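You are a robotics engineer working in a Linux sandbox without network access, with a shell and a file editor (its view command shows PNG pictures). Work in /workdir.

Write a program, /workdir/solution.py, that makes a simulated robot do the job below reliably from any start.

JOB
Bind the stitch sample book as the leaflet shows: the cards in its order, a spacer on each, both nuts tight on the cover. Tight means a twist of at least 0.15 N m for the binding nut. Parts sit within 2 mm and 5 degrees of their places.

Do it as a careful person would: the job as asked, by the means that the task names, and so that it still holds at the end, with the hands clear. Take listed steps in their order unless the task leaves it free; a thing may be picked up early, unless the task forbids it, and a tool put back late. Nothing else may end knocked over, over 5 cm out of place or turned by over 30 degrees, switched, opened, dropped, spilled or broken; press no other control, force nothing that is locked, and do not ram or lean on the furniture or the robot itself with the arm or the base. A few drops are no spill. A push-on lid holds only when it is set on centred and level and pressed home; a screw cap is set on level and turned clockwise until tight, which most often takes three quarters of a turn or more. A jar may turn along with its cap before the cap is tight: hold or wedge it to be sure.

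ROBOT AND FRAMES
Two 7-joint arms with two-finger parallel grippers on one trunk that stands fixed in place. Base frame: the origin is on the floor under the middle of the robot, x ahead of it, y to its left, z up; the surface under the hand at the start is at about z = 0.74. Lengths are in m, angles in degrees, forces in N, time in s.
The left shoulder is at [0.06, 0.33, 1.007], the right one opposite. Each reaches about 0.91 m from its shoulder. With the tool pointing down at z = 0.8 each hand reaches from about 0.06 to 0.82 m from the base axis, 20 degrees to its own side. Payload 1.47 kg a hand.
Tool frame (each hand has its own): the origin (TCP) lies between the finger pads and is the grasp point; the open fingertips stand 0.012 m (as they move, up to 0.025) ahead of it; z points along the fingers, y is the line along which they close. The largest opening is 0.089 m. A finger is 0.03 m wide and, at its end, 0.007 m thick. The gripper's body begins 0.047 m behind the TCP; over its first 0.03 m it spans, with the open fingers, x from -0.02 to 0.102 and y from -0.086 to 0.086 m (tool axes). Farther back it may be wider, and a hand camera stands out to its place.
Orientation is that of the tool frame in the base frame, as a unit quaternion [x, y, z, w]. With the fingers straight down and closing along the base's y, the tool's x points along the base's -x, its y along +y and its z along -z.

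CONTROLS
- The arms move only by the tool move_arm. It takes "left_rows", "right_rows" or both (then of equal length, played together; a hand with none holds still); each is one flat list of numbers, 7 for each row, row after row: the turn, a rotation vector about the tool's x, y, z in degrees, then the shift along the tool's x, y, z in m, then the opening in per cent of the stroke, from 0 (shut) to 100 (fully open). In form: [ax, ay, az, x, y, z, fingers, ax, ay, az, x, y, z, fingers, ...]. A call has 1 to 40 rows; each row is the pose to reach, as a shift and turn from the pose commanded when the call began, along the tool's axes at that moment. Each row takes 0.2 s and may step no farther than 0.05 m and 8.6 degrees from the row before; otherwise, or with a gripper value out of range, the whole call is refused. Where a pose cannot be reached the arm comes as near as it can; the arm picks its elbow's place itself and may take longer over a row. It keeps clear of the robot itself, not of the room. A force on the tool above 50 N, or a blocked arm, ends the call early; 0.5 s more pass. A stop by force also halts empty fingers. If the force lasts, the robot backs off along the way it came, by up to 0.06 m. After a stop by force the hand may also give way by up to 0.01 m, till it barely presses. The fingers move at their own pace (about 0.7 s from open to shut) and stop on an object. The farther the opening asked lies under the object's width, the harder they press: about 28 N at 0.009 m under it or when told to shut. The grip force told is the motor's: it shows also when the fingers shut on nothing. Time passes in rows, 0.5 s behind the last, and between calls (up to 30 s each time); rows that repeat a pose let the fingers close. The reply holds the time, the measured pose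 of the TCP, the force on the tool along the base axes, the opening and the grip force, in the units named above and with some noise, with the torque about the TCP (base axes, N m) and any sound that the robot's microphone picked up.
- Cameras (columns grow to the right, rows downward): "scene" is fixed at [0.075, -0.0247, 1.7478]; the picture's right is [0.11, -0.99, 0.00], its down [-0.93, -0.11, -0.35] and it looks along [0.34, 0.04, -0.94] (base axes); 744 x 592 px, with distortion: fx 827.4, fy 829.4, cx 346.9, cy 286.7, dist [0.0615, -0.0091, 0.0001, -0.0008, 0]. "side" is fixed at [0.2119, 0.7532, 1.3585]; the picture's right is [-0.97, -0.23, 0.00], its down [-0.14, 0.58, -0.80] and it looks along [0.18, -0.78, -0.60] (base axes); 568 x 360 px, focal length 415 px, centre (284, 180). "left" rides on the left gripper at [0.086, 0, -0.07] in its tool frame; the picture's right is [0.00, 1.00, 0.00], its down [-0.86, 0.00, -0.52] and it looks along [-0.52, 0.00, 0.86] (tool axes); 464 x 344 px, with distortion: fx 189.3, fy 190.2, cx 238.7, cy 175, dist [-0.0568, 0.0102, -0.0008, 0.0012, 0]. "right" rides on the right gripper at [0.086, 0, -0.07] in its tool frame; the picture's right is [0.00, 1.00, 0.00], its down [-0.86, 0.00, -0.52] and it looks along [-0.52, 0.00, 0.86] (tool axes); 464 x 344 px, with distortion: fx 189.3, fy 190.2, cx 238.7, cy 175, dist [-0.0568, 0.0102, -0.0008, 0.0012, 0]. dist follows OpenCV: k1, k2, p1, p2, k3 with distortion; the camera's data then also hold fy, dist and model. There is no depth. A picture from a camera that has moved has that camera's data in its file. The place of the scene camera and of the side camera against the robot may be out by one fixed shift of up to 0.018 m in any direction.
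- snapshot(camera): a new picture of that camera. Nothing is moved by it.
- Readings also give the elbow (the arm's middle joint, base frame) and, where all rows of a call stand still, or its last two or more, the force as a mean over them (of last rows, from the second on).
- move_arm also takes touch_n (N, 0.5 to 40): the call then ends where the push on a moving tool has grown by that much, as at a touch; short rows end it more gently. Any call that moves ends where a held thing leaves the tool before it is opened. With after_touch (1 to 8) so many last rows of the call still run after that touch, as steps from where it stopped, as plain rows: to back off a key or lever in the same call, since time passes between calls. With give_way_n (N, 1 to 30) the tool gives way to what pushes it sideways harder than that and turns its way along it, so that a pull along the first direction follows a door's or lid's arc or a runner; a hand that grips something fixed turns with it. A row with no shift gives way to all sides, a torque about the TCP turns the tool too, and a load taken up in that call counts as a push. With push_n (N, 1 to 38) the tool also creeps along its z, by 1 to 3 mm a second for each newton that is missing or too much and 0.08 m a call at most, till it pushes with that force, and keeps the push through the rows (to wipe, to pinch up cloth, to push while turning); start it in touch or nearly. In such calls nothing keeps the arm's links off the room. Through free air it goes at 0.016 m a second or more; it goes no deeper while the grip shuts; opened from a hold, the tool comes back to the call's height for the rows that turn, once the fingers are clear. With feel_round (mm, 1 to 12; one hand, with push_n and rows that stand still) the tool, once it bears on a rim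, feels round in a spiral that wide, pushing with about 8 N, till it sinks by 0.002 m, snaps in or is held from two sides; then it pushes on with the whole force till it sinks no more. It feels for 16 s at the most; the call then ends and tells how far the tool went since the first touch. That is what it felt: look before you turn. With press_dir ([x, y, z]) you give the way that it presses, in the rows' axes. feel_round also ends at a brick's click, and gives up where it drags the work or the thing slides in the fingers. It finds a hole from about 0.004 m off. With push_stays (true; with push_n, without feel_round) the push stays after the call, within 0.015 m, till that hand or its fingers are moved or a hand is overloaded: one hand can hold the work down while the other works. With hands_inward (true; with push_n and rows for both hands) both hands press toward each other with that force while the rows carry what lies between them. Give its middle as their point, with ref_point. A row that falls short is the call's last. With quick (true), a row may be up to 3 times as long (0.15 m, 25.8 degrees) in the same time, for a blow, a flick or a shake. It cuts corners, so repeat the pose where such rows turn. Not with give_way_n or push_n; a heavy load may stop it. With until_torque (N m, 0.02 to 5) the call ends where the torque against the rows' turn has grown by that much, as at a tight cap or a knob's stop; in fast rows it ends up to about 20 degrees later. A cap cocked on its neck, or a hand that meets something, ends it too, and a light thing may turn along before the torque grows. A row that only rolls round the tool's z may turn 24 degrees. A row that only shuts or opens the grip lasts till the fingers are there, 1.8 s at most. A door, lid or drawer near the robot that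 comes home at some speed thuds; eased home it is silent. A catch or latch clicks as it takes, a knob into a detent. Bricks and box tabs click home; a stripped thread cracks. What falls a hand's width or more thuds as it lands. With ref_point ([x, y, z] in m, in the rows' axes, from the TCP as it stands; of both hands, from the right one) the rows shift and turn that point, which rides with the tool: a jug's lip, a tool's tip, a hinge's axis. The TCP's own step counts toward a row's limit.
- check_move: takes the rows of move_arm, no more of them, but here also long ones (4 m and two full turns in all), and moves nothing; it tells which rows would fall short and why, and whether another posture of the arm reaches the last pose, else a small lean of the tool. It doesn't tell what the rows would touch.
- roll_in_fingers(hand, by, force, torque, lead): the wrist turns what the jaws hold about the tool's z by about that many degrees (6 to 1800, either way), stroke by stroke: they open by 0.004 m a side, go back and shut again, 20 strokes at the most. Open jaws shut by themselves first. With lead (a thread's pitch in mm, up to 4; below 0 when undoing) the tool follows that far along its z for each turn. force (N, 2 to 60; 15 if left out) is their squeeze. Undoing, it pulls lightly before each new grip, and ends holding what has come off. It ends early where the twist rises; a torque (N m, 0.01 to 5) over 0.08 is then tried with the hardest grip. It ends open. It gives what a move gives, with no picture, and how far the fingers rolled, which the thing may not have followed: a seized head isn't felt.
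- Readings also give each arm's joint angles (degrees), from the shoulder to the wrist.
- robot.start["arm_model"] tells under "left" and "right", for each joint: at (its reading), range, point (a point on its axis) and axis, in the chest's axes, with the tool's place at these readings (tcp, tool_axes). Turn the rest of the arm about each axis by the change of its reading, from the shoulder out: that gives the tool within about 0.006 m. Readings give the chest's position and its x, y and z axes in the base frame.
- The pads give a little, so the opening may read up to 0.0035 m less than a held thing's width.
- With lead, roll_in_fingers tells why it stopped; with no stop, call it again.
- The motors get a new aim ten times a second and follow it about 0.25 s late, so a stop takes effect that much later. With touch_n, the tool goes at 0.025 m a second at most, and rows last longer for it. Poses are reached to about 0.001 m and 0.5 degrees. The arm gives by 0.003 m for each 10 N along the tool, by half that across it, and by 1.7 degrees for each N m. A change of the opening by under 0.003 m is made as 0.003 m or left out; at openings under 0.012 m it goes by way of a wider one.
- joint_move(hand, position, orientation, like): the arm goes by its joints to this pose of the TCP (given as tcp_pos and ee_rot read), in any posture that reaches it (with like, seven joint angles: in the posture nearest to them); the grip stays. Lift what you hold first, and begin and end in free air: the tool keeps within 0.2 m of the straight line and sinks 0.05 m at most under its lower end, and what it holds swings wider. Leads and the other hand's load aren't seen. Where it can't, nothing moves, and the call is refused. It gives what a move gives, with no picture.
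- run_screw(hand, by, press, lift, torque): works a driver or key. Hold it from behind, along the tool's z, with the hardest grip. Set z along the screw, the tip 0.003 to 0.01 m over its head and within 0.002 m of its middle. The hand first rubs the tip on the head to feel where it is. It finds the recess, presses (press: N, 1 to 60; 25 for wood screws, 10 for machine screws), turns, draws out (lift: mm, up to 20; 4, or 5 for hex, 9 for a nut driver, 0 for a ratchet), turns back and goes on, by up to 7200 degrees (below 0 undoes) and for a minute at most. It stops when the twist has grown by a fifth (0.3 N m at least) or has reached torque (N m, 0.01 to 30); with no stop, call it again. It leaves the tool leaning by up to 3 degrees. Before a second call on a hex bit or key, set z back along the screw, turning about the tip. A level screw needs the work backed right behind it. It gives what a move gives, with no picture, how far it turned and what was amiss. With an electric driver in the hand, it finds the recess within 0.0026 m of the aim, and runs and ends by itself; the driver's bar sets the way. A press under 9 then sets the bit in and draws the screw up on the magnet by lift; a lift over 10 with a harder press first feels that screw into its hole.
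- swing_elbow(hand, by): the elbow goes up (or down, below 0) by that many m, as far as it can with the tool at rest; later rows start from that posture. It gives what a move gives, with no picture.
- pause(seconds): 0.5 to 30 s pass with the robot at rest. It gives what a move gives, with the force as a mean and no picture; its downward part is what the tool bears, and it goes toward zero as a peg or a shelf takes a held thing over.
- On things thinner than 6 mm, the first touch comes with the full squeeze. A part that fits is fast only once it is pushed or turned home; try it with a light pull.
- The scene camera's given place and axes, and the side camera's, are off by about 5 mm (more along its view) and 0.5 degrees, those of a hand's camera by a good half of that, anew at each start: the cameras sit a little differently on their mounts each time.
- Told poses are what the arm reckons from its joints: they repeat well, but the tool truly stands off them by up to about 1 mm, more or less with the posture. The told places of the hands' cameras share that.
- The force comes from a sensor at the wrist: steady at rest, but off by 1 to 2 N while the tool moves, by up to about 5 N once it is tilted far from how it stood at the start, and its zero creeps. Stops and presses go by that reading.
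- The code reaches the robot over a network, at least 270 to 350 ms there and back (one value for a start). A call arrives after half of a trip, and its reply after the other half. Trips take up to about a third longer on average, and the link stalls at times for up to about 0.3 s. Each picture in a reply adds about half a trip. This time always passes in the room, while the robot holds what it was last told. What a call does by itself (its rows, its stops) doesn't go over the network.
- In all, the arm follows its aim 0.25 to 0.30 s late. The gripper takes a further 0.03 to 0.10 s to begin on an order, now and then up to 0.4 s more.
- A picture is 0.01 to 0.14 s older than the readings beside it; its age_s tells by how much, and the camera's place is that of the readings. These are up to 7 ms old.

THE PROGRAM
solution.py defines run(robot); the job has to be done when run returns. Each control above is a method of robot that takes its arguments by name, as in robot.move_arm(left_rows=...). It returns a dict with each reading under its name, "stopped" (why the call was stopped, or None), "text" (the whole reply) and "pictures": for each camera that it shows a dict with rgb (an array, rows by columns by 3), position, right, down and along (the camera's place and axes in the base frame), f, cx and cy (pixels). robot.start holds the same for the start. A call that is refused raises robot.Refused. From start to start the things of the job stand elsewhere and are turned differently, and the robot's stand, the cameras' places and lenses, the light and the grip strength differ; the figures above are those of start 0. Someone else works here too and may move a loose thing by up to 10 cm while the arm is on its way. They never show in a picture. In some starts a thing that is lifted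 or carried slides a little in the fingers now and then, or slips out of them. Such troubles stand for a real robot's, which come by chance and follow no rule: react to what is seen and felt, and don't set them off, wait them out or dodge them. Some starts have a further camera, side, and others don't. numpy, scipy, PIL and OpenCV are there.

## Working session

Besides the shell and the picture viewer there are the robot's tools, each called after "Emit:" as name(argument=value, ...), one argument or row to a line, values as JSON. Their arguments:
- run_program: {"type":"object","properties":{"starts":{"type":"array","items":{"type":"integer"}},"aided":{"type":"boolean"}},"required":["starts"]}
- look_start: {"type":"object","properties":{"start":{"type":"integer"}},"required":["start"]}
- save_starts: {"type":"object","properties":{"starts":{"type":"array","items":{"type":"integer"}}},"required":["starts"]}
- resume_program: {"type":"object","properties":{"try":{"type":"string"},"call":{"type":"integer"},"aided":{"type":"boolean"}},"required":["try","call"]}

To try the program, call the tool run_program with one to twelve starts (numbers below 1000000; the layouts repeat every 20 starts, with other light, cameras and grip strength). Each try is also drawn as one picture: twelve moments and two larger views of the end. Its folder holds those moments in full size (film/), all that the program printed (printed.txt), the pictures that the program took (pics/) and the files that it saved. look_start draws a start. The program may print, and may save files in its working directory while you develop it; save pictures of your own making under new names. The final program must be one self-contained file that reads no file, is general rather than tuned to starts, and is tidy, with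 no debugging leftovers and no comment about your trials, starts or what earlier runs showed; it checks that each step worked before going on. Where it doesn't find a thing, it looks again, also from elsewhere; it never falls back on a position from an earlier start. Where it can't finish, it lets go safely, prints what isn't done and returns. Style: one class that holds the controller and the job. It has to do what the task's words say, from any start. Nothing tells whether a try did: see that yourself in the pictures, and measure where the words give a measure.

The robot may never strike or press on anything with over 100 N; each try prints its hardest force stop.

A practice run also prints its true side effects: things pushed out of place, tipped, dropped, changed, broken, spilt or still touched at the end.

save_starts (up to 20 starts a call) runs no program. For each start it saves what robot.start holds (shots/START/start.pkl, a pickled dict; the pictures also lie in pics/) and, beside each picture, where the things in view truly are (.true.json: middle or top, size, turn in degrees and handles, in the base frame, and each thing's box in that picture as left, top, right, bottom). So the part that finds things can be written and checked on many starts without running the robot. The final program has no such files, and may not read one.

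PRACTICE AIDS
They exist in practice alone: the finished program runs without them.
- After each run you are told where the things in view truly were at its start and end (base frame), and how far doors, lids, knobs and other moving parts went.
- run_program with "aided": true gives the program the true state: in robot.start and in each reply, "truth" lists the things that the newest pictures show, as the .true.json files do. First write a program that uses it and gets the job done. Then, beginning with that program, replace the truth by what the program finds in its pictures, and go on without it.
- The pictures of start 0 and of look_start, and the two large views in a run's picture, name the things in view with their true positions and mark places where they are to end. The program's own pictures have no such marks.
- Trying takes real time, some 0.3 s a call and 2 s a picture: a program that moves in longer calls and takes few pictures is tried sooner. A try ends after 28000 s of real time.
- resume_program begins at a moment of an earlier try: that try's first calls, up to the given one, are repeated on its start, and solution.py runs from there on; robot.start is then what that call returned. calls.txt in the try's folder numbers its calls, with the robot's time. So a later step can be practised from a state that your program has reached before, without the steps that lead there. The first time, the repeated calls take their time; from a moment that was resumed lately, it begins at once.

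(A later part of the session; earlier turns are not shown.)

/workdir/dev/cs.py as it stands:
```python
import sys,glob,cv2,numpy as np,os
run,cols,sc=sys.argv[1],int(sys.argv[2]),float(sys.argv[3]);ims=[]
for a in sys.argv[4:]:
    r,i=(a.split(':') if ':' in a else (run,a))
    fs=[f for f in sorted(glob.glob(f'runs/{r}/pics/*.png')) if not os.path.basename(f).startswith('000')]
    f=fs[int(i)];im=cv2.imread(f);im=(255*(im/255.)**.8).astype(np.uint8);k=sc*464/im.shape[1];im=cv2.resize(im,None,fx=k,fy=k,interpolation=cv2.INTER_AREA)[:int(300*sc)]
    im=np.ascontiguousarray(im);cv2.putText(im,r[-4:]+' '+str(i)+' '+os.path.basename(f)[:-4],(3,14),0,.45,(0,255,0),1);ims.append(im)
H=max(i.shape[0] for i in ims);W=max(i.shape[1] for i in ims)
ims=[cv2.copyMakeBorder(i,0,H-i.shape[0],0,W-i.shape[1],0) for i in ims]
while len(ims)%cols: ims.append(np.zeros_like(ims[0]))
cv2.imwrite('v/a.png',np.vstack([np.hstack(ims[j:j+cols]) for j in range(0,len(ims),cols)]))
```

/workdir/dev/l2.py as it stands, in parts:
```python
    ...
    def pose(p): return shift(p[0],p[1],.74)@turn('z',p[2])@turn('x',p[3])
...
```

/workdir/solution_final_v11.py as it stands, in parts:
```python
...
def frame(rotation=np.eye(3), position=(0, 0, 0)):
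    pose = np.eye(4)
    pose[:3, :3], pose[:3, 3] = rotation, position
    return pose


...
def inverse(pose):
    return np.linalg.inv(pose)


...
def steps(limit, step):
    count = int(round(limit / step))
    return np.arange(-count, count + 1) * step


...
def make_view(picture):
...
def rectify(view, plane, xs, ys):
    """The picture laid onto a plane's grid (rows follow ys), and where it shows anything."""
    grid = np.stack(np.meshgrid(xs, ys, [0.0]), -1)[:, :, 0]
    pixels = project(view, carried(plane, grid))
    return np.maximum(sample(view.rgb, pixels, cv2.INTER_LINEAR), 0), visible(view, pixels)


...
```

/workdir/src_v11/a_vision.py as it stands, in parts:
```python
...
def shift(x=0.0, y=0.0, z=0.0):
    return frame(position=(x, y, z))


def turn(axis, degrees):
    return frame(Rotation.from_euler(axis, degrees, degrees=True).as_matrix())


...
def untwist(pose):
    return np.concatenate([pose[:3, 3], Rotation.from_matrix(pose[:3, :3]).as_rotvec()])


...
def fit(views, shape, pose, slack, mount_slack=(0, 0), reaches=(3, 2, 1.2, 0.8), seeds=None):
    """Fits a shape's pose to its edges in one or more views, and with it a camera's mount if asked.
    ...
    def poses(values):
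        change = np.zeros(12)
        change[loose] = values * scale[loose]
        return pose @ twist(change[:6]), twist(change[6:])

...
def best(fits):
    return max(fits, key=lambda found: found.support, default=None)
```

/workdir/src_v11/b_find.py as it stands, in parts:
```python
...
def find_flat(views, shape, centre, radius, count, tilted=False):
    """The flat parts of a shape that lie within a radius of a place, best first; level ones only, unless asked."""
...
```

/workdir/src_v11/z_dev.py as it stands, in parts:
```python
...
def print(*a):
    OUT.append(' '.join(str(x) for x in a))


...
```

```bash
cd /workdir && python3 - <<'EOF'
import cv2,numpy as np
ims=[]
for n in ('363_left','390_right','437_left','452_left','468_left','484_left','499_left','515_left','518_left','550_left','597_left','613_left','628_left','645_left','648_left'):
    im=cv2.imread(f'runs/035_start2317/pics/{n}.png')[185:255,200:272]
    im=cv2.resize(im,None,fx=4,fy=4,interpolation=cv2.INTER_CUBIC);cv2.putText(im,n,(3,14),0,.5,(0,255,0),1);ims.append(im)
cv2.imwrite('v/b.png',np.vstack([np.hstack(ims[i:i+5]) for i in (0,5,10)]))
EOF
```

```text
(no output)
```

View /workdir/v/b.png

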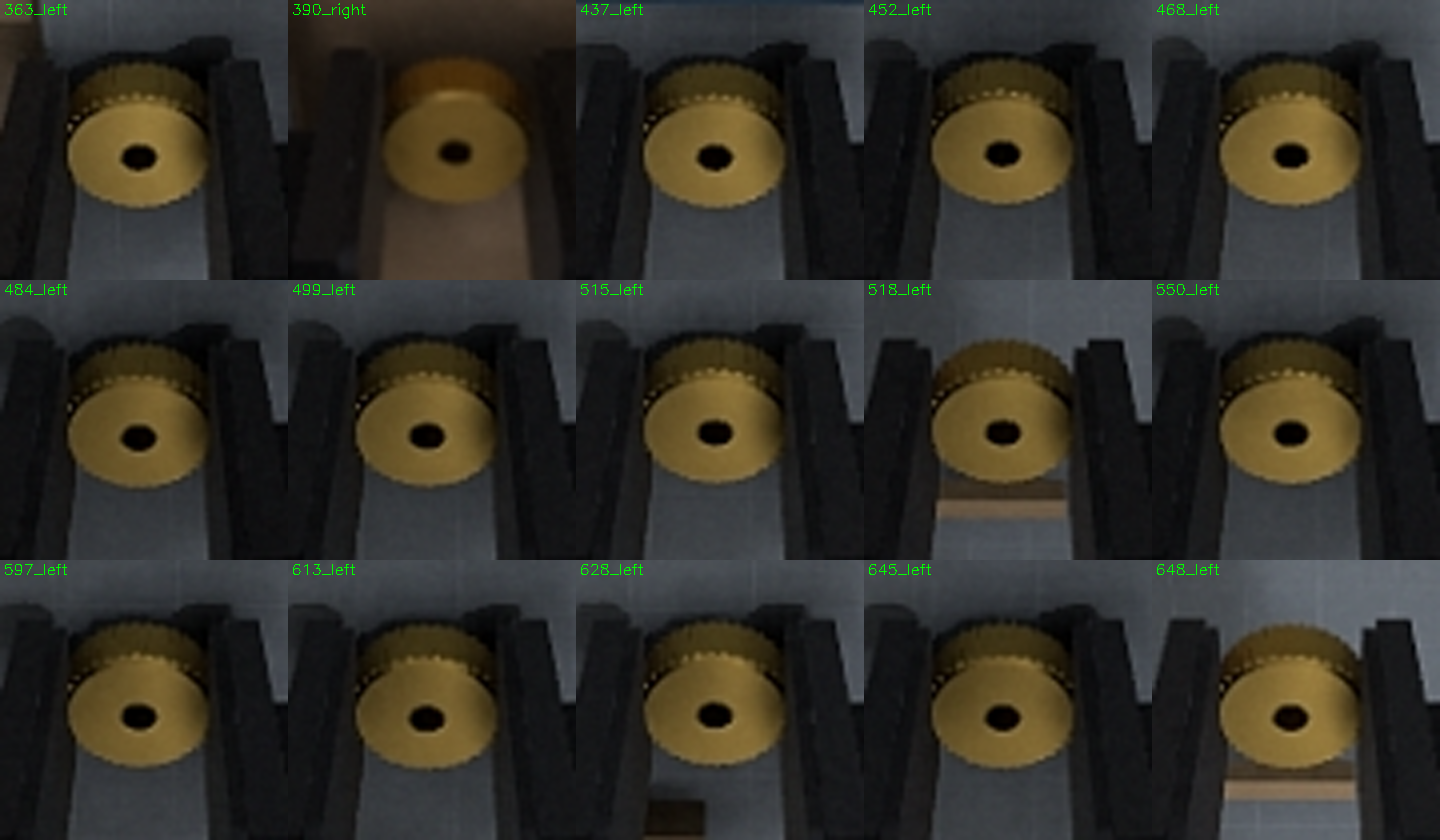

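```bash
cd /workdir && cat > dev/h1.py <<'EOF'
import sys,json,glob,cv2,numpy as np,importlib.util
sp=importlib.util.spec_from_file_location('S','/workdir/solution_final_v11.py');S=importlib.util.module_from_spec(sp);sp.loader.exec_module(S)
def load(f):
    p=json.load(open(f[:-4]+'.json'));p['rgb']=cv2.imread(f)[...,::-1].copy();return S.make_view(p)
cam=S.frame(np.column_stack([(0,1,0),(-0.856,0,-0.517),(-0.517,0,0.856)]),(0.086,0,-0.07))
def meas(f):
    view=load(f);tool=view.camera@S.inverse(cam);guess=tool@S.NUT_GRIP
    xs, ys = S.steps(0.012, 0.00025), S.steps(0.007, 0.00025)
    light, (x, y) = S.rectify(view, guess, xs, ys)[0].sum(-1) + 12, np.meshgrid(xs, ys)
    dip = cv2.GaussianBlur(np.log(light), (0, 0), 12) - cv2.GaussianBlur(np.log(light), (0, 0), 5)
    deepest = np.argmax(dip * (np.abs(x) < 0.007) * (np.abs(y) < 0.003))
    distance = np.hypot(x - x.flat[deepest], y - y.flat[deepest])
    around = np.median(light[(distance > 0.004) & (distance < 0.006)])
    weight = np.clip(0.75 - light / around, 0, 1) * (distance < 0.0038)
    w=weight.sum()*.25**2
    return w,(np.average(x,weights=weight)*1e3 if w else 99),(np.average(y,weights=weight)*1e3 if w else 99)
if __name__=='__main__':
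    for n in ('363_left','390_right','437_left','452_left','468_left','484_left','499_left','515_left','518_left','521_left','533_left','550_left','597_left','613_left','628_left','645_left','648_left'):
        print(n,np.round(meas(f'runs/035_start2317/pics/{n}.png'),2))
EOF
python3 dev/h1.py; grep -h "^hole" runs/*/trace.txt | awk '{print $2}' | sort -n | awk '{a[NR]=$1} END{print NR, a[1],a[int(NR*.01)+1],a[int(NR*.05)],a[int(NR*.5)],a[int(NR*.95)],a[int(NR*.99)],a[NR-3],a[NR-2],a[NR-1],a[NR]}'; grep -n "find_hole" src/*.py
```

```text
363_left [15.05 -3.87  2.9 ]
390_right [10.94 -2.76 -1.67]
437_left [15.24 -3.86  2.92]
452_left [14.98 -3.03  2.93]
468_left [14.98 -3.46  2.87]
484_left [15.14 -3.98  2.94]
499_left [15.27 -3.54  2.9 ]
515_left [14.61 -2.8   2.87]
518_left [14.48 -2.8   2.85]
521_left [ 0. 99. 99.]
533_left [ 0. 99. 99.]
550_left [14.94 -2.98  2.87]
597_left [15.18 -3.68  2.92]
613_left [15.43 -4.15  2.94]
628_left [15.02 -3.35  2.91]
645_left [15.09 -3.92  2.96]
648_left [14.64 -3.96  2.94]
526 6.8805 7.70875 8.825688 10.201418 12.646492 13.37763 13.452715 13.4570265 13.647732 13.797995
src/b_find.py:236:def find_hole(view, guess):
src/c_job.py:1016:        found = find_hole(view, before) if self.holds() else None
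```

```bash
cd /workdir && ls runs/035_start2317/pics | grep png | head -12 | tr '\n' ' '; echo; grep -h "^nut \[" runs/*/trace.txt | tr -d '[' | awk '{d=sqrt($2*$2+$3*$3); print d, $2, $3}' | sort -n | awk '{a[NR]=$0} END{print NR; print a[int(NR*.5)]; print a[int(NR*.9)]; print a[int(NR*.97)]; for(i=NR-8;i<=NR;i++) print a[i]}'
cat > dev/h2.py <<'EOF'
import sys,glob,os;sys.path.insert(0,'dev')
from h1 import *
fs=[f for f in sorted(glob.glob('runs/035_start2317/pics/*_left.png')) if not os.path.basename(f).startswith('000')][:4]
print(fs)
book=S.shift(0.623,0.06,0.7495)@S.turn('z',-90)
for trio in (fs[1:4],fs[:3]):
    views=[load(f) for f in trio];poses=[]
    for v in views:
        fd=S.best(S.find_flat([v],S.BACK,book[:3,3],0.12,5))
        if fd: poses.append(fd.pose@S.turn('z',180*(fd.pose[:3,0]@book[:3,0]<0)))
    if len(poses)<3: continue
    ex=S.fit(views,S.BACK,book,(3,3,0,0,0,1),(4,0.4),(2,2,1.2,0.8),poses)
    print(ex.support,np.round(S.untwist(ex.mount)*1e3,1))
    if ex.support>0.6: break
import h1
base=h1.load
for n in ('363','437','452','468','484','499','515','518','550','597','613','628','645','648'):
    view=base(f'runs/035_start2317/pics/{n}_left.png');tool=view.camera@S.inverse(cam);view.camera=view.camera@ex.mount
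    guess=tool@S.NUT_GRIP
    xs, ys = S.steps(0.012, 0.00025), S.steps(0.007, 0.00025)
    light, (x, y) = S.rectify(view, guess, xs, ys)[0].sum(-1) + 12, np.meshgrid(xs, ys)
    dip = cv2.GaussianBlur(np.log(light), (0, 0), 12) - cv2.GaussianBlur(np.log(light), (0, 0), 5)
    deepest = np.argmax(dip * (np.abs(x) < 0.007) * (np.abs(y) < 0.003))
    distance = np.hypot(x - x.flat[deepest], y - y.flat[deepest])
    around = np.median(light[(distance > 0.004) & (distance < 0.006)])
    weight = np.clip(0.75 - light / around, 0, 1) * (distance < 0.0038)
    print(n,np.round([weight.sum()/16,np.average(x,weights=weight)*1e3,np.average(y,weights=weight)*1e3],2))
EOF
python3 dev/h2.py; grep -n "def find_post" -A22 src/b_find.py; python3 dev/cs.py 035_start2320 8 0.42 $(seq 7 86)
```

```text
000_left.png 000_right.png 000_scene.png 000_side.png 004_left.png 010_left.png 013_left.png 015_left.png 025_right.png 027_right.png 030_right.png 038_right.png 
526
0.1 0.0 0.1
1.14018 -1.1 0.3
1.70294 -1.7 -0.1
1.9105 -1.9 0.2
1.98494 -1.5 -1.3
2.3 2.3 -0.0
2.81603 -2.8 0.3
2.81603 -2.8 0.3
2.91548 -2.9 0.3
2.91548 -2.9 0.3
3.20624 -3.2 0.2
3.23883 -3.2 0.5
['runs/035_start2317/pics/004_left.png', 'runs/035_start2317/pics/010_left.png', 'runs/035_start2317/pics/013_left.png', 'runs/035_start2317/pics/015_left.png']
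0.8819931802122709 [ 2.5 -2.2  1.6 -2.2  1.8 -2.4]
363 [14.16 -0.72 -0.02]
437 [14.41 -0.7   0.  ]
452 [14.11  0.11  0.02]
468 [14.11 -0.31 -0.04]
484 [14.22 -0.82  0.02]
499 [14.39 -0.39 -0.02]
515 [13.73  0.33 -0.05]
518 [13.63  0.34 -0.06]
550 [14.    0.15 -0.04]
597 [14.31 -0.53 -0.  ]
613 [14.57 -0.98  0.02]
628 [14.11 -0.21 -0.  ]
645 [14.18 -0.76  0.04]
648 [13.76 -0.8   0.02]
224:def find_post(view, guess):
225-    """The pose of a post's tip, seen from straight above against the dark cover, or None."""
226-    offsets = steps(0.006, 0.00025)
227-    rgb, free = rectify(view, guess @ shift(z=-PILOT), offsets, offsets)
228-    brass = rgb[..., 0] - rgb[..., 2]
229-    low, high = np.percentile(brass, (30, 97))
230-    weight = np.clip((brass - low) / (high - low + 1e-6) * 2.5 - 0.5, 0, 1)
231-    if not free.all() or high - low < 15 or not 8 < weight.sum() * 0.25 ** 2 < 45:
232-        return None
233-    return guess @ shift(weight.sum(0) @ offsets / weight.sum(), weight.sum(1) @ offsets / weight.sum())
234-
235-
236-def find_hole(view, guess):
237-    """The pose of a nut's top by its dark hole, which lies in a guess's plane and near its x axis, or None."""
238-    xs, ys = steps(0.012, 0.00025), steps(0.007, 0.00025)
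239-    light, (x, y) = rectify(view, guess, xs, ys)[0].sum(-1) + 12, np.meshgrid(xs, ys)
240-    dip = cv2.GaussianBlur(np.log(light), (0, 0), 12) - cv2.GaussianBlur(np.log(light), (0, 0), 5)
241-    deepest = np.argmax(dip * (np.abs(x) < 0.007) * (np.abs(y) < 0.003))
242-    distance = np.hypot(x - x.flat[deepest], y - y.flat[deepest])
243-    around = np.median(light[(distance > 0.004) & (distance < 0.006)])
244-    weight = np.clip(0.75 - light / around, 0, 1) * (distance < 0.0038)
245-    note('hole', weight.sum() * 0.25 ** 2)  # DEV
246-    if not 1.2 < weight.sum() * 0.25 ** 2 < 14:
```

View /workdir/v/a.png

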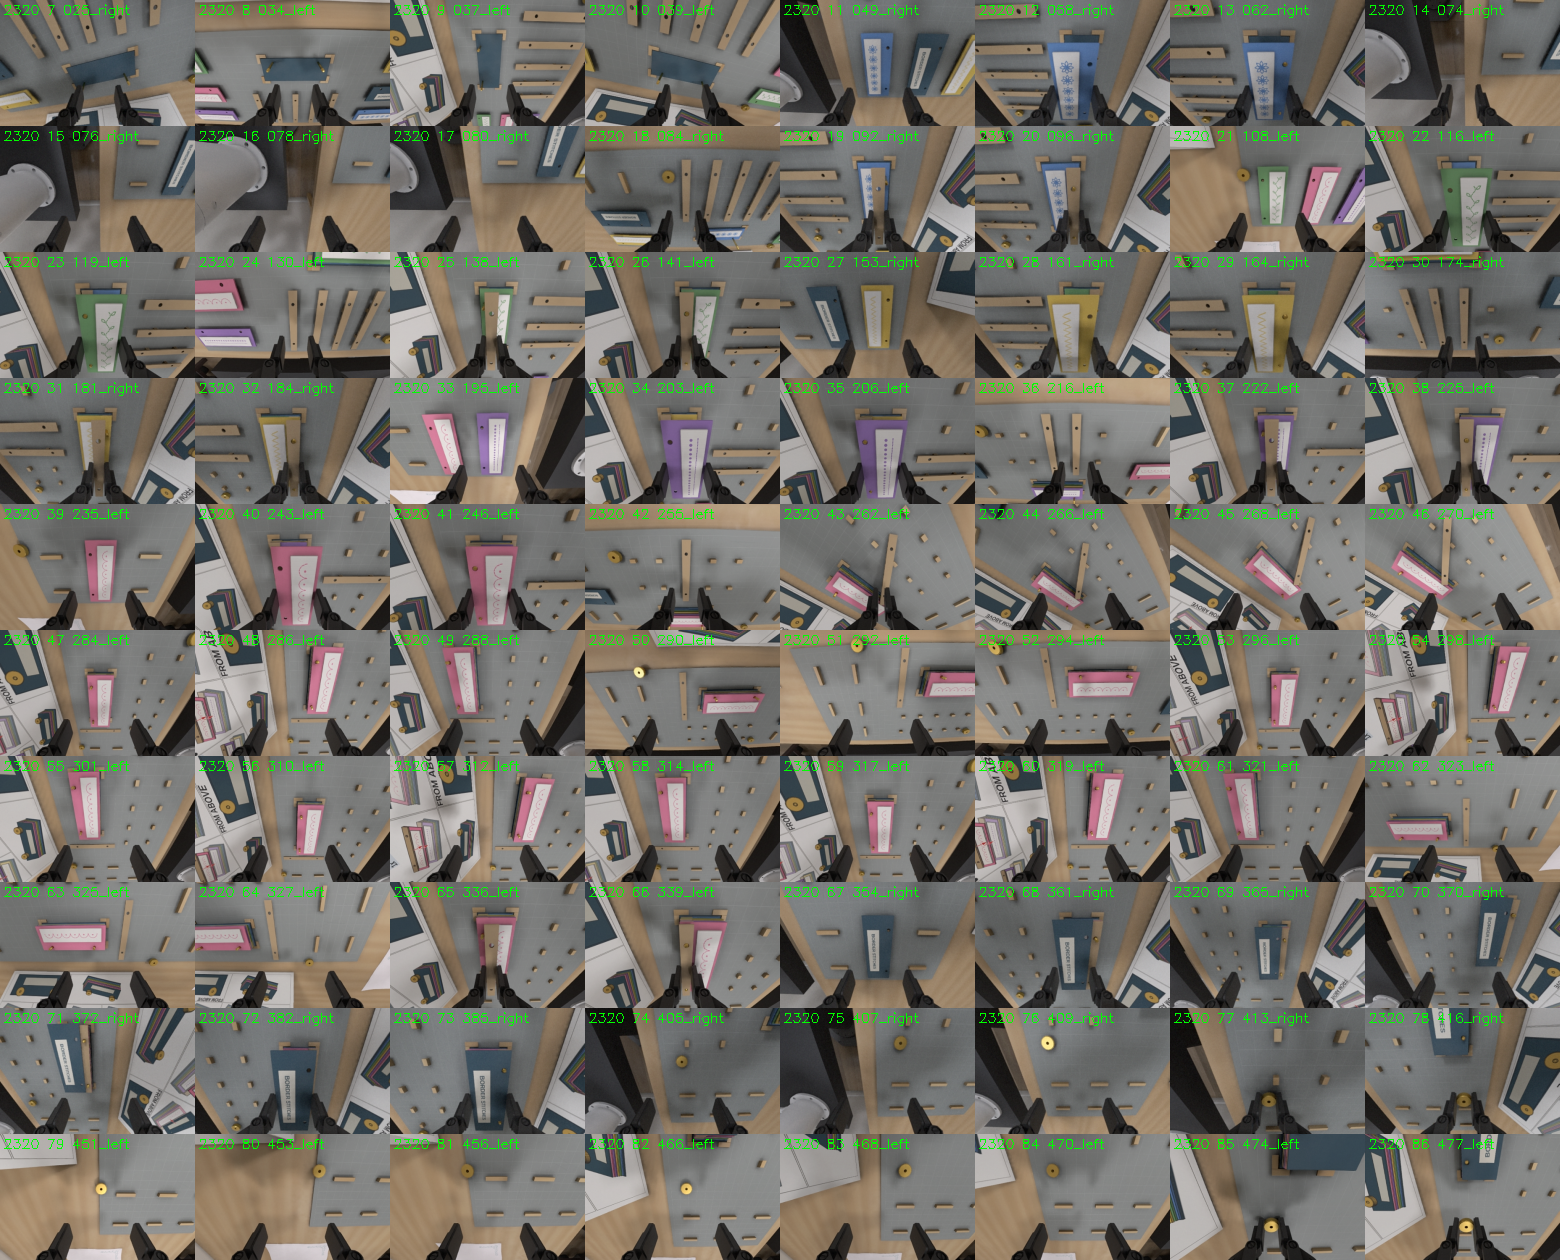

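```bash
cd /workdir && sed -i 's/if not 1.2 < weight.sum() \* 0.25 \*\* 2 < 14:/if not 1.2 < weight.sum() * 0.25 ** 2 < 20:/' src/b_find.py && ./build.sh clean && diff solution_final_v11.py solution.py; cp solution.py solution_final_v12.py; grep -n "^PATIENCE" solution.py
```

```text
1943 solution.py
717c717
<     if not 1.2 < weight.sum() * 0.25 ** 2 < 14:
---
>     if not 1.2 < weight.sum() * 0.25 ** 2 < 20:
31:PATIENCE = 2200             # s; after this long the job is given up
```

Emit:
run_program(
  starts=[2317,3305,3306,3307,3308,3309,3310,3311,3312,3315,3317],
)

```text
start 2317: the program ran to its end; ended at 819 s after 353 calls; force stops 0; side effects: none; picture: runs/036_start2317/film.png
truly, at the start (base frame, m): sample card middle [0.448, -0.225, 0.758], turned -90.0 degrees; spacer strip middle [0.48, 0.17, 0.756], turned 0.0 degrees; sample card middle [0.648, 0.345, 0.758], turned -90.0 degrees; spacer strip middle [0.48, 0.115, 0.756], turned 0.0 degrees; sample card middle [0.648, -0.225, 0.758], turned -90.0 degrees; spacer strip middle [0.48, 0.06, 0.756], turned 0.0 degrees; sample card middle [0.448, 0.345, 0.758], turned -90.0 degrees; spacer strip middle [0.48, 0.005, 0.756], turned 0.0 degrees; sample card middle [0.548, 0.345, 0.758], turned -90.0 degrees; spacer strip middle [0.48, -0.05, 0.756], turned 0.0 degrees; front cover middle [0.548, -0.225, 0.756], turned -90.0 degrees; binding nut middle [0.692, 0.071, 0.752], turned 116.0 degrees; binding nut middle [0.734, -0.153, 0.746], turned 103.0 degrees; book parts board middle [0.548, 0.06, 0.747], turned -90.0 degrees; back cover middle [0.623, 0.06, 0.768], turned -90.0 degrees
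truly, at the end (base frame, m): sample card middle [0.624, 0.06, 0.753], turned -90.0 degrees; spacer strip middle [0.643, 0.06, 0.754], turned -90.0 degrees; sample card middle [0.623, 0.06, 0.759], turned -91.0 degrees; spacer strip middle [0.643, 0.06, 0.76], turned -90.0 degrees; sample card middle [0.624, 0.06, 0.765], turned -90.0 degrees; spacer strip middle [0.643, 0.06, 0.766], turned -90.0 degrees; sample card middle [0.623, 0.06, 0.771], turned -91.0 degrees; spacer strip middle [0.644, 0.06, 0.772], turned -90.0 degrees; sample card middle [0.624, 0.06, 0.777], turned -90.0 degrees; spacer strip middle [0.643, 0.06, 0.778], turned -90.0 degrees; front cover middle [0.624, 0.06, 0.781], turned -90.0 degrees; binding nut middle [0.643, 0.11, 0.789], turned 69.0 degrees; binding nut middle [0.643, 0.01, 0.789], turned 60.0 degrees
The book is bound and both nuts are tight.

start 3305: the program ran to its end; ended at 934 s after 402 calls; force stops 0; side effects: none; picture: runs/036_start3305/film.png
truly, at the start (base frame, m): sample card middle [0.298, -0.375, 0.758], turned -90.0 degrees; spacer strip middle [0.33, 0.02, 0.756], turned 0.0 degrees; sample card middle [0.498, 0.195, 0.758], turned -90.0 degrees; spacer strip middle [0.33, -0.035, 0.756], turned 0.0 degrees; sample card middle [0.498, -0.375, 0.758], turned -90.0 degrees; spacer strip middle [0.33, -0.09, 0.756], turned 0.0 degrees; sample card middle [0.298, 0.195, 0.758], turned -90.0 degrees; spacer strip middle [0.33, -0.145, 0.756], turned 0.0 degrees; sample card middle [0.398, 0.195, 0.758], turned -90.0 degrees; spacer strip middle [0.33, -0.2, 0.756], turned 0.0 degrees; front cover middle [0.398, -0.375, 0.756], turned -90.0 degrees; binding nut middle [0.571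, 0.112, 0.746], turned -61.0 degrees; binding nut middle [0.434, -0.263, 0.752], turned 118.0 degrees; back cover middle [0.473, -0.09, 0.768], turned -90.0 degrees; sample book leaflet middle [0.72, -0.126, 0.873], turned -95.0 degrees; book parts board middle [0.398, -0.09, 0.747], turned -90.0 degrees
truly, at the end (base frame, m): sample card middle [0.474, -0.09, 0.753], turned -90.0 degrees; spacer strip middle [0.494, -0.09, 0.772], turned -90.0 degrees; sample card middle [0.473, -0.09, 0.759], turned -90.0 degrees; spacer strip middle [0.494, -0.089, 0.778], turned -90.0 degrees; sample card middle [0.474, -0.09, 0.765], turned -90.0 degrees; spacer strip middle [0.494, -0.09, 0.766], turned -90.0 degrees; sample card middle [0.474, -0.09, 0.771], turned -90.0 degrees; spacer strip middle [0.494, -0.09, 0.76], turned -90.0 degrees; sample card middle [0.474, -0.089, 0.777], turned -90.0 degrees; spacer strip middle [0.493, -0.09, 0.754], turned -90.0 degrees; front cover middle [0.474, -0.09, 0.781], turned -90.0 degrees; binding nut middle [0.494, -0.04, 0.789], turned -31.0 degrees; binding nut middle [0.494, -0.14, 0.789], turned 60.0 degrees; teal stitched napkin middle [0.586, 0.502, 0.741], its own corners [[0.718, 0.381, 0.741], [0.709, 0.625, 0.742], [0.462, 0.618, 0.741], [0.471, 0.374, 0.743]], 100% lying open; book parts board middle [0.398, -0.09, 0.747], turned -90.0 degrees; back cover middle [0.474, -0.09, 0.768], turned -90.0 degrees
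The book is bound and both nuts are tight.

start 3306: the program ran to its end; ended at 984 s after 419 calls; force stops 0; side effects: none; picture: runs/036_start3306/film.png
truly, at the start (base frame, m): sample card middle [0.348, -0.425, 0.758], turned -90.0 degrees; spacer strip middle [0.38, -0.03, 0.756], turned 0.0 degrees; sample card middle [0.548, 0.145, 0.758], turned -90.0 degrees; spacer strip middle [0.38, -0.085, 0.756], turned 0.0 degrees; sample card middle [0.548, -0.425, 0.758], turned -90.0 degrees; spacer strip middle [0.38, -0.14, 0.756], turned 0.0 degrees; sample card middle [0.348, 0.145, 0.758], turned -90.0 degrees; spacer strip middle [0.38, -0.195, 0.756], turned 0.0 degrees; sample card middle [0.448, 0.145, 0.758], turned -90.0 degrees; spacer strip middle [0.38, -0.25, 0.756], turned 0.0 degrees; front cover middle [0.448, -0.425, 0.756], turned -90.0 degrees; binding nut middle [0.614, -0.168, 0.749], turned 149.0 degrees; binding nut middle [0.591, -0.265, 0.752], turned 125.0 degrees; book parts board middle [0.448, -0.14, 0.747], turned -90.0 degrees; back cover middle [0.523, -0.14, 0.768], turned -90.0 degrees; sample book leaflet middle [0.765, -0.169, 0.873], turned -82.0 degrees
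truly, at the end (base frame, m): sample card middle [0.524, -0.139, 0.753], turned -90.0 degrees; spacer strip middle [0.544, -0.139, 0.772], turned 90.0 degrees; sample card middle [0.523, -0.14, 0.759], turned -90.0 degrees; spacer strip middle [0.543, -0.139, 0.778], turned -90.0 degrees; sample card middle [0.523, -0.139, 0.765], turned -90.0 degrees; spacer strip middle [0.544, -0.139, 0.766], turned -90.0 degrees; sample card middle [0.524, -0.139, 0.771], turned -90.0 degrees; spacer strip middle [0.543, -0.14, 0.76], turned -90.0 degrees; sample card middle [0.524, -0.14, 0.777], turned -90.0 degrees; spacer strip middle [0.543, -0.139, 0.754], turned -90.0 degrees; front cover middle [0.523, -0.139, 0.781], turned -90.0 degrees; binding nut middle [0.544, -0.09, 0.789], turned -162.0 degrees; binding nut middle [0.544, -0.19, 0.789], turned 74.0 degrees; book parts board middle [0.448, -0.14, 0.747], turned -90.0 degrees; back cover middle [0.524, -0.14, 0.768], turned -90.0 degrees; teal stitched napkin middle [0.636, 0.452, 0.741], its own corners [[0.768, 0.331, 0.741], [0.759, 0.575, 0.742], [0.512, 0.568, 0.741], [0.521, 0.325, 0.743]], 100% lying open
The book is bound and both nuts are tight.

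start 3307: the program ran to its end; ended at 822 s after 375 calls; force stops 0; side effects: none; picture: runs/036_start3307/film.png
truly, at the start (base frame, m): sample card middle [0.398, -0.325, 0.758], turned -90.0 degrees; spacer strip middle [0.43, 0.07, 0.756], turned 0.0 degrees; sample card middle [0.598, 0.245, 0.758], turned -90.0 degrees; spacer strip middle [0.43, 0.015, 0.756], turned 0.0 degrees; sample card middle [0.598, -0.325, 0.758], turned -90.0 degrees; spacer strip middle [0.43, -0.04, 0.756], turned 0.0 degrees; sample card middle [0.398, 0.245, 0.758], turned -90.0 degrees; spacer strip middle [0.43, -0.095, 0.756], turned 0.0 degrees; sample card middle [0.498, 0.245, 0.758], turned -90.0 degrees; spacer strip middle [0.43, -0.15, 0.756], turned 0.0 degrees; front cover middle [0.498, -0.325, 0.756], turned -90.0 degrees; binding nut middle [0.638, 0.103, 0.752], turned 37.0 degrees; binding nut middle [0.646, -0.213, 0.752], turned 67.0 degrees; back cover middle [0.573, -0.04, 0.768], turned -90.0 degrees; book parts board middle [0.498, -0.04, 0.747], turned -90.0 degrees; sample book leaflet middle [0.82, -0.121, 0.873], turned -92.0 degrees
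truly, at the end (base frame, m): sample card middle [0.574, -0.039, 0.753], turned -91.0 degrees; spacer strip middle [0.594, -0.039, 0.76], turned 89.0 degrees; sample card middle [0.573, -0.039, 0.759], turned -91.0 degrees; spacer strip middle [0.593, -0.039, 0.772], turned 89.0 degrees; sample card middle [0.573, -0.039, 0.765], turned -91.0 degrees; spacer strip middle [0.594, -0.039, 0.778], turned 90.0 degrees; sample card middle [0.573, -0.039, 0.771], turned -90.0 degrees; spacer strip middle [0.593, -0.039, 0.766], turned 89.0 degrees; sample card middle [0.573, -0.039, 0.777], turned -90.0 degrees; spacer strip middle [0.593, -0.039, 0.754], turned 90.0 degrees; front cover middle [0.573, -0.039, 0.781], turned -91.0 degrees; binding nut middle [0.594, 0.01, 0.789], turned -12.0 degrees; binding nut middle [0.593, -0.09, 0.789], turned 17.0 degrees
The book is bound and both nuts are tight.

start 3308: the program ran to its end; ended at 855 s after 371 calls; force stops 0; side effects: none; picture: runs/036_start3308/film.png
truly, at the start (base frame, m): sample card middle [0.398, -0.325, 0.758], turned -90.0 degrees; spacer strip middle [0.43, 0.07, 0.756], turned 0.0 degrees; sample card middle [0.598, 0.245, 0.758], turned -90.0 degrees; spacer strip middle [0.43, 0.015, 0.756], turned 0.0 degrees; sample card middle [0.598, -0.325, 0.758], turned -90.0 degrees; spacer strip middle [0.43, -0.04, 0.756], turned 0.0 degrees; sample card middle [0.398, 0.245, 0.758], turned -90.0 degrees; spacer strip middle [0.43, -0.095, 0.756], turned 0.0 degrees; sample card middle [0.498, 0.245, 0.758], turned -90.0 degrees; spacer strip middle [0.43, -0.15, 0.756], turned 0.0 degrees; front cover middle [0.498, -0.325, 0.756], turned -90.0 degrees; binding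 nut middle [0.631, 0.108, 0.752], turned 89.0 degrees; binding nut middle [0.324, -0.025, 0.746], turned 64.0 degrees; book parts board middle [0.498, -0.04, 0.747], turned -90.0 degrees; back cover middle [0.573, -0.04, 0.768], turned -90.0 degrees
truly, at the end (base frame, m): sample card middle [0.574, -0.039, 0.753], turned -90.0 degrees; spacer strip middle [0.594, -0.039, 0.76], turned 90.0 degrees; sample card middle [0.574, -0.039, 0.759], turned -90.0 degrees; spacer strip middle [0.594, -0.039, 0.772], turned 90.0 degrees; sample card middle [0.574, -0.039, 0.765], turned -90.0 degrees; spacer strip middle [0.594, -0.039, 0.778], turned 90.0 degrees; sample card middle [0.574, -0.039, 0.771], turned -90.0 degrees; spacer strip middle [0.594, -0.039, 0.766], turned -90.0 degrees; sample card middle [0.574, -0.039, 0.777], turned -91.0 degrees; spacer strip middle [0.594, -0.039, 0.754], turned 90.0 degrees; front cover middle [0.574, -0.039, 0.781], turned -90.0 degrees; binding nut middle [0.594, 0.01, 0.789], turned 40.0 degrees; binding nut middle [0.593, -0.09, 0.789], turned 16.0 degrees
The book is bound and both nuts are tight.

start 3309: the program ran to its end; ended at 888 s after 383 calls; force stops 0; side effects: none; picture: runs/036_start3309/film.png
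truly, at the start (base frame, m): sample card middle [0.398, -0.325, 0.758], turned -90.0 degrees; spacer strip middle [0.43, 0.07, 0.756], turned 0.0 degrees; sample card middle [0.598, 0.245, 0.758], turned -90.0 degrees; spacer strip middle [0.43, 0.015, 0.756], turned 0.0 degrees; sample card middle [0.598, -0.325, 0.758], turned -90.0 degrees; spacer strip middle [0.43, -0.04, 0.756], turned 0.0 degrees; sample card middle [0.398, 0.245, 0.758], turned -90.0 degrees; spacer strip middle [0.43, -0.095, 0.756], turned 0.0 degrees; sample card middle [0.498, 0.245, 0.758], turned -90.0 degrees; spacer strip middle [0.43, -0.15, 0.756], turned 0.0 degrees; front cover middle [0.498, -0.325, 0.756], turned -90.0 degrees; binding nut middle [0.664, 0.172, 0.749], turned 110.0 degrees; binding nut middle [0.56, -0.174, 0.752], turned -80.0 degrees; book parts board middle [0.498, -0.04, 0.747], turned -90.0 degrees; back cover middle [0.573, -0.04, 0.768], turned -90.0 degrees; sample book leaflet middle [0.793, -0.065, 0.873], turned -89.0 degrees
truly, at the end (base frame, m): sample card middle [0.574, -0.041, 0.753], turned -90.0 degrees; spacer strip middle [0.594, -0.04, 0.76], turned 90.0 degrees; sample card middle [0.574, -0.04, 0.759], turned -90.0 degrees; spacer strip middle [0.594, -0.039, 0.772], turned 90.0 degrees; sample card middle [0.574, -0.04, 0.765], turned -90.0 degrees; spacer strip middle [0.594, -0.04, 0.778], turned 90.0 degrees; sample card middle [0.574, -0.041, 0.771], turned -90.0 degrees; spacer strip middle [0.594, -0.04, 0.766], turned -90.0 degrees; sample card middle [0.575, -0.039, 0.777], turned -90.0 degrees; spacer strip middle [0.594, -0.04, 0.754], turned 90.0 degrees; front cover middle [0.575, -0.04, 0.781], turned -90.0 degrees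; binding nut middle [0.594, -0.09, 0.789], turned -25.0 degrees; binding nut middle [0.594, 0.01, 0.789], turned -133.0 degrees
The book is bound and both nuts are tight.

start 3310: the program ran to its end; ended at 869 s after 395 calls; force stops 0; side effects: none; picture: runs/036_start3310/film.png
truly, at the start (base frame, m): sample card middle [0.348, -0.275, 0.758], turned -90.0 degrees; spacer strip middle [0.38, 0.12, 0.756], turned 0.0 degrees; sample card middle [0.548, 0.295, 0.758], turned -90.0 degrees; spacer strip middle [0.38, 0.065, 0.756], turned 0.0 degrees; sample card middle [0.548, -0.275, 0.758], turned -90.0 degrees; spacer strip middle [0.38, 0.01, 0.756], turned 0.0 degrees; sample card middle [0.348, 0.295, 0.758], turned -90.0 degrees; spacer strip middle [0.38, -0.045, 0.756], turned 0.0 degrees; sample card middle [0.448, 0.295, 0.758], turned -90.0 degrees; spacer strip middle [0.38, -0.1, 0.756], turned 0.0 degrees; front cover middle [0.448, -0.275, 0.756], turned -90.0 degrees; binding nut middle [0.619, 0.073, 0.747], turned 120.0 degrees; binding nut middle [0.587, -0.142, 0.752], turned 41.0 degrees; book parts board middle [0.448, 0.01, 0.747], turned -90.0 degrees; back cover middle [0.523, 0.01, 0.768], turned -90.0 degrees; sample book leaflet middle [0.77, -0.048, 0.873], turned -87.0 degrees
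truly, at the end (base frame, m): sample card middle [0.523, 0.009, 0.753], turned -90.0 degrees; spacer strip middle [0.543, 0.009, 0.76], turned 90.0 degrees; sample card middle [0.522, 0.009, 0.759], turned -90.0 degrees; spacer strip middle [0.542, 0.009, 0.772], turned 90.0 degrees; sample card middle [0.523, 0.009, 0.765], turned -90.0 degrees; spacer strip middle [0.543, 0.009, 0.778], turned 90.0 degrees; sample card middle [0.523, 0.009, 0.771], turned -90.0 degrees; spacer strip middle [0.543, 0.009, 0.766], turned -90.0 degrees; sample card middle [0.523, 0.009, 0.777], turned -90.0 degrees; spacer strip middle [0.543, 0.009, 0.754], turned 90.0 degrees; front cover middle [0.523, 0.009, 0.781], turned -89.0 degrees; binding nut middle [0.542, 0.059, 0.789], turned -116.0 degrees; binding nut middle [0.543, -0.041, 0.789], turned -8.0 degrees
The book is bound and both nuts are tight.

start 3311: the program ran to its end; ended at 863 s after 381 calls; force stops 0; side effects: none; picture: runs/036_start3311/film.png
truly, at the start (base frame, m): sample card middle [0.348, -0.325, 0.758], turned -90.0 degrees; spacer strip middle [0.38, 0.07, 0.756], turned 0.0 degrees; sample card middle [0.548, 0.245, 0.758], turned -90.0 degrees; spacer strip middle [0.38, 0.015, 0.756], turned 0.0 degrees; sample card middle [0.548, -0.325, 0.758], turned -90.0 degrees; spacer strip middle [0.38, -0.04, 0.756], turned 0.0 degrees; sample card middle [0.348, 0.245, 0.758], turned -90.0 degrees; spacer strip middle [0.38, -0.095, 0.756], turned 0.0 degrees; sample card middle [0.448, 0.245, 0.758], turned -90.0 degrees; spacer strip middle [0.38, -0.15, 0.756], turned 0.0 degrees; front cover middle [0.448, -0.325, 0.756], turned -90.0 degrees; binding nut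 middle [0.622, 0.147, 0.746], turned 120.0 degrees; binding nut middle [0.591, -0.217, 0.752], turned 46.0 degrees; book parts board middle [0.448, -0.04, 0.747], turned -90.0 degrees; back cover middle [0.523, -0.04, 0.768], turned -90.0 degrees; sample book leaflet middle [0.749, -0.098, 0.873], turned -89.0 degrees
truly, at the end (base frame, m): sample card middle [0.524, -0.041, 0.753], turned -90.0 degrees; spacer strip middle [0.543, -0.04, 0.754], turned -90.0 degrees; sample card middle [0.524, -0.041, 0.759], turned -90.0 degrees; spacer strip middle [0.544, -0.04, 0.76], turned -90.0 degrees; sample card middle [0.524, -0.041, 0.765], turned -90.0 degrees; spacer strip middle [0.544, -0.04, 0.772], turned -90.0 degrees; sample card middle [0.524, -0.04, 0.771], turned -90.0 degrees; spacer strip middle [0.544, -0.04, 0.778], turned 90.0 degrees; sample card middle [0.524, -0.04, 0.777], turned -90.0 degrees; spacer strip middle [0.544, -0.041, 0.766], turned 90.0 degrees; front cover middle [0.523, -0.04, 0.781], turned -90.0 degrees; binding nut middle [0.544, 0.009, 0.789], turned 159.0 degrees; binding nut middle [0.543, -0.091, 0.789], turned 3.0 degrees; teal stitched napkin middle [0.636, 0.552, 0.741], its own corners [[0.768, 0.431, 0.741], [0.759, 0.675, 0.742], [0.512, 0.668, 0.741], [0.521, 0.425, 0.743]], 100% lying open
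The book is bound and both nuts are tight.

start 3312: the program ran to its end; ended at 1093 s after 495 calls; force stops 0; side effects: none; picture: runs/036_start3312/film.png
truly, at the start (base frame, m): sample card middle [0.398, -0.275, 0.758], turned -90.0 degrees; spacer strip middle [0.43, 0.12, 0.756], turned 0.0 degrees; sample card middle [0.598, 0.295, 0.758], turned -90.0 degrees; spacer strip middle [0.43, 0.065, 0.756], turned 0.0 degrees; sample card middle [0.598, -0.275, 0.758], turned -90.0 degrees; spacer strip middle [0.43, 0.01, 0.756], turned 0.0 degrees; sample card middle [0.398, 0.295, 0.758], turned -90.0 degrees; spacer strip middle [0.43, -0.045, 0.756], turned 0.0 degrees; sample card middle [0.498, 0.295, 0.758], turned -90.0 degrees; spacer strip middle [0.43, -0.1, 0.756], turned 0.0 degrees; front cover middle [0.498, -0.275, 0.756], turned -90.0 degrees; binding nut middle [0.652, 0.027, 0.752], turned -78.0 degrees; binding nut middle [0.641, -0.159, 0.752], turned 105.0 degrees; book parts board middle [0.498, 0.01, 0.747], turned -90.0 degrees; back cover middle [0.573, 0.01, 0.768], turned -90.0 degrees; sample book leaflet middle [0.796, 0.077, 0.873], turned -87.0 degrees
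truly, at the end (base frame, m): sample card middle [0.573, 0.009, 0.753], turned -90.0 degrees; spacer strip middle [0.592, 0.01, 0.778], turned -90.0 degrees; sample card middle [0.572, 0.009, 0.759], turned -90.0 degrees; spacer strip middle [0.593, 0.01, 0.76], turned -90.0 degrees; sample card middle [0.573, 0.009, 0.765], turned -90.0 degrees; spacer strip middle [0.593, 0.01, 0.772], turned -90.0 degrees; sample card middle [0.573, 0.01, 0.771], turned -90.0 degrees; spacer strip middle [0.593, 0.01, 0.766], turned -90.0 degrees; sample card middle [0.572, 0.01, 0.777], turned -90.0 degrees; spacer strip middle [0.593, 0.009, 0.754], turned -90.0 degrees; front cover middle [0.573, 0.01, 0.781], turned -91.0 degrees; binding nut middle [0.592, -0.04, 0.789], turned 153.0 degrees; binding nut middle [0.593, 0.06, 0.789], turned 63.0 degrees
The book is bound and both nuts are tight.

start 3315: the program ran to its end; ended at 820 s after 371 calls; force stops 0; side effects: none; picture: runs/036_start3315/film.png
truly, at the start (base frame, m): sample card middle [0.298, -0.325, 0.758], turned -90.0 degrees; spacer strip middle [0.33, 0.07, 0.756], turned 0.0 degrees; sample card middle [0.498, 0.245, 0.758], turned -90.0 degrees; spacer strip middle [0.33, 0.015, 0.756], turned 0.0 degrees; sample card middle [0.498, -0.325, 0.758], turned -90.0 degrees; spacer strip middle [0.33, -0.04, 0.756], turned 0.0 degrees; sample card middle [0.298, 0.245, 0.758], turned -90.0 degrees; spacer strip middle [0.33, -0.095, 0.756], turned 0.0 degrees; sample card middle [0.398, 0.245, 0.758], turned -90.0 degrees; spacer strip middle [0.33, -0.15, 0.756], turned 0.0 degrees; front cover middle [0.398, -0.325, 0.756], turned -90.0 degrees; binding nut middle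 [0.588, -0.023, 0.746], turned 124.0 degrees; binding nut middle [0.568, -0.143, 0.747], turned 78.0 degrees; book parts board middle [0.398, -0.04, 0.747], turned -90.0 degrees; back cover middle [0.473, -0.04, 0.768], turned -90.0 degrees
truly, at the end (base frame, m): sample card middle [0.473, -0.039, 0.753], turned -90.0 degrees; spacer strip middle [0.494, -0.039, 0.76], turned 90.0 degrees; sample card middle [0.473, -0.039, 0.759], turned -90.0 degrees; spacer strip middle [0.493, -0.039, 0.772], turned 90.0 degrees; sample card middle [0.473, -0.04, 0.765], turned -90.0 degrees; spacer strip middle [0.494, -0.039, 0.778], turned 90.0 degrees; sample card middle [0.474, -0.039, 0.771], turned -90.0 degrees; spacer strip middle [0.494, -0.04, 0.766], turned 90.0 degrees; sample card middle [0.473, -0.039, 0.777], turned -90.0 degrees; spacer strip middle [0.493, -0.04, 0.754], turned -90.0 degrees; front cover middle [0.474, -0.04, 0.781], turned -90.0 degrees; binding nut middle [0.494, -0.089, 0.789], turned 18.0 degrees; binding nut middle [0.494, 0.011, 0.789], turned -117.0 degrees; teal stitched napkin middle [0.586, 0.552, 0.741], its own corners [[0.718, 0.431, 0.741], [0.709, 0.675, 0.742], [0.462, 0.668, 0.741], [0.471, 0.424, 0.743]], 100% lying open; book parts board middle [0.398, -0.04, 0.747], turned -90.0 degrees
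The book is bound and both nuts are tight.

start 3317: the program ran to its end; ended at 821 s after 363 calls; force stops 0; side effects: none; picture: runs/036_start3317/film.png
truly, at the start (base frame, m): sample card middle [0.448, -0.225, 0.758], turned -90.0 degrees; spacer strip middle [0.48, 0.17, 0.756], turned 0.0 degrees; sample card middle [0.648, 0.345, 0.758], turned -90.0 degrees; spacer strip middle [0.48, 0.115, 0.756], turned 0.0 degrees; sample card middle [0.648, -0.225, 0.758], turned -90.0 degrees; spacer strip middle [0.48, 0.06, 0.756], turned 0.0 degrees; sample card middle [0.448, 0.345, 0.758], turned -90.0 degrees; spacer strip middle [0.48, 0.005, 0.756], turned 0.0 degrees; sample card middle [0.548, 0.345, 0.758], turned -90.0 degrees; spacer strip middle [0.48, -0.05, 0.756], turned 0.0 degrees; front cover middle [0.548, -0.225, 0.756], turned -90.0 degrees; binding nut middle [0.692, 0.071, 0.752], turned 116.0 degrees; binding nut middle [0.734, -0.153, 0.746], turned 103.0 degrees; book parts board middle [0.548, 0.06, 0.747], turned -90.0 degrees; back cover middle [0.623, 0.06, 0.768], turned -90.0 degrees
truly, at the end (base frame, m): sample card middle [0.624, 0.059, 0.753], turned -90.0 degrees; spacer strip middle [0.643, 0.059, 0.76], turned -90.0 degrees; sample card middle [0.624, 0.06, 0.759], turned -90.0 degrees; spacer strip middle [0.644, 0.059, 0.766], turned -90.0 degrees; sample card middle [0.623, 0.059, 0.765], turned -90.0 degrees; spacer strip middle [0.644, 0.059, 0.772], turned -90.0 degrees; sample card middle [0.623, 0.06, 0.771], turned -90.0 degrees; spacer strip middle [0.644, 0.06, 0.778], turned -90.0 degrees; sample card middle [0.624, 0.06, 0.777], turned -90.0 degrees; spacer strip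 middle [0.643, 0.059, 0.754], turned -90.0 degrees; front cover middle [0.623, 0.059, 0.781], turned -90.0 degrees; binding nut middle [0.643, 0.009, 0.789], turned 64.0 degrees; binding nut middle [0.643, 0.109, 0.789], turned -34.0 degrees
The book is bound and both nuts are tight.
```

```bash
cd /workdir; for s in 2317 3305 3306 3307 3308 3309 3310 3311 3312 3315 3317; do echo "$s: pics $(ls runs/036_start$s/pics | grep png | grep -vc ^000)"; done
n() { echo $(( $(ls runs/036_start$1/pics | grep png | grep -vc ^000) - 1 )); }
python3 dev/cs.py 036_start3312 10 0.4 $(seq 0 $(n 3312)) && cp v/a.png v/s3312.png
python3 dev/cs.py 036_start3306 10 0.4 $(seq 0 $(n 3306)) && cp v/a.png v/s3306.png
python3 dev/cs.py 036_start3305 10 0.4 $(seq 0 $(n 3305)) && cp v/a.png v/s3305.png
cmp solution.py runs/036_start3312/solution.py && echo same
```

```text
2317: pics 50
3305: pics 62
3306: pics 66
3307: pics 59
3308: pics 59
3309: pics 60
3310: pics 58
3311: pics 61
3312: pics 90
3315: pics 53
3317: pics 56
same
```

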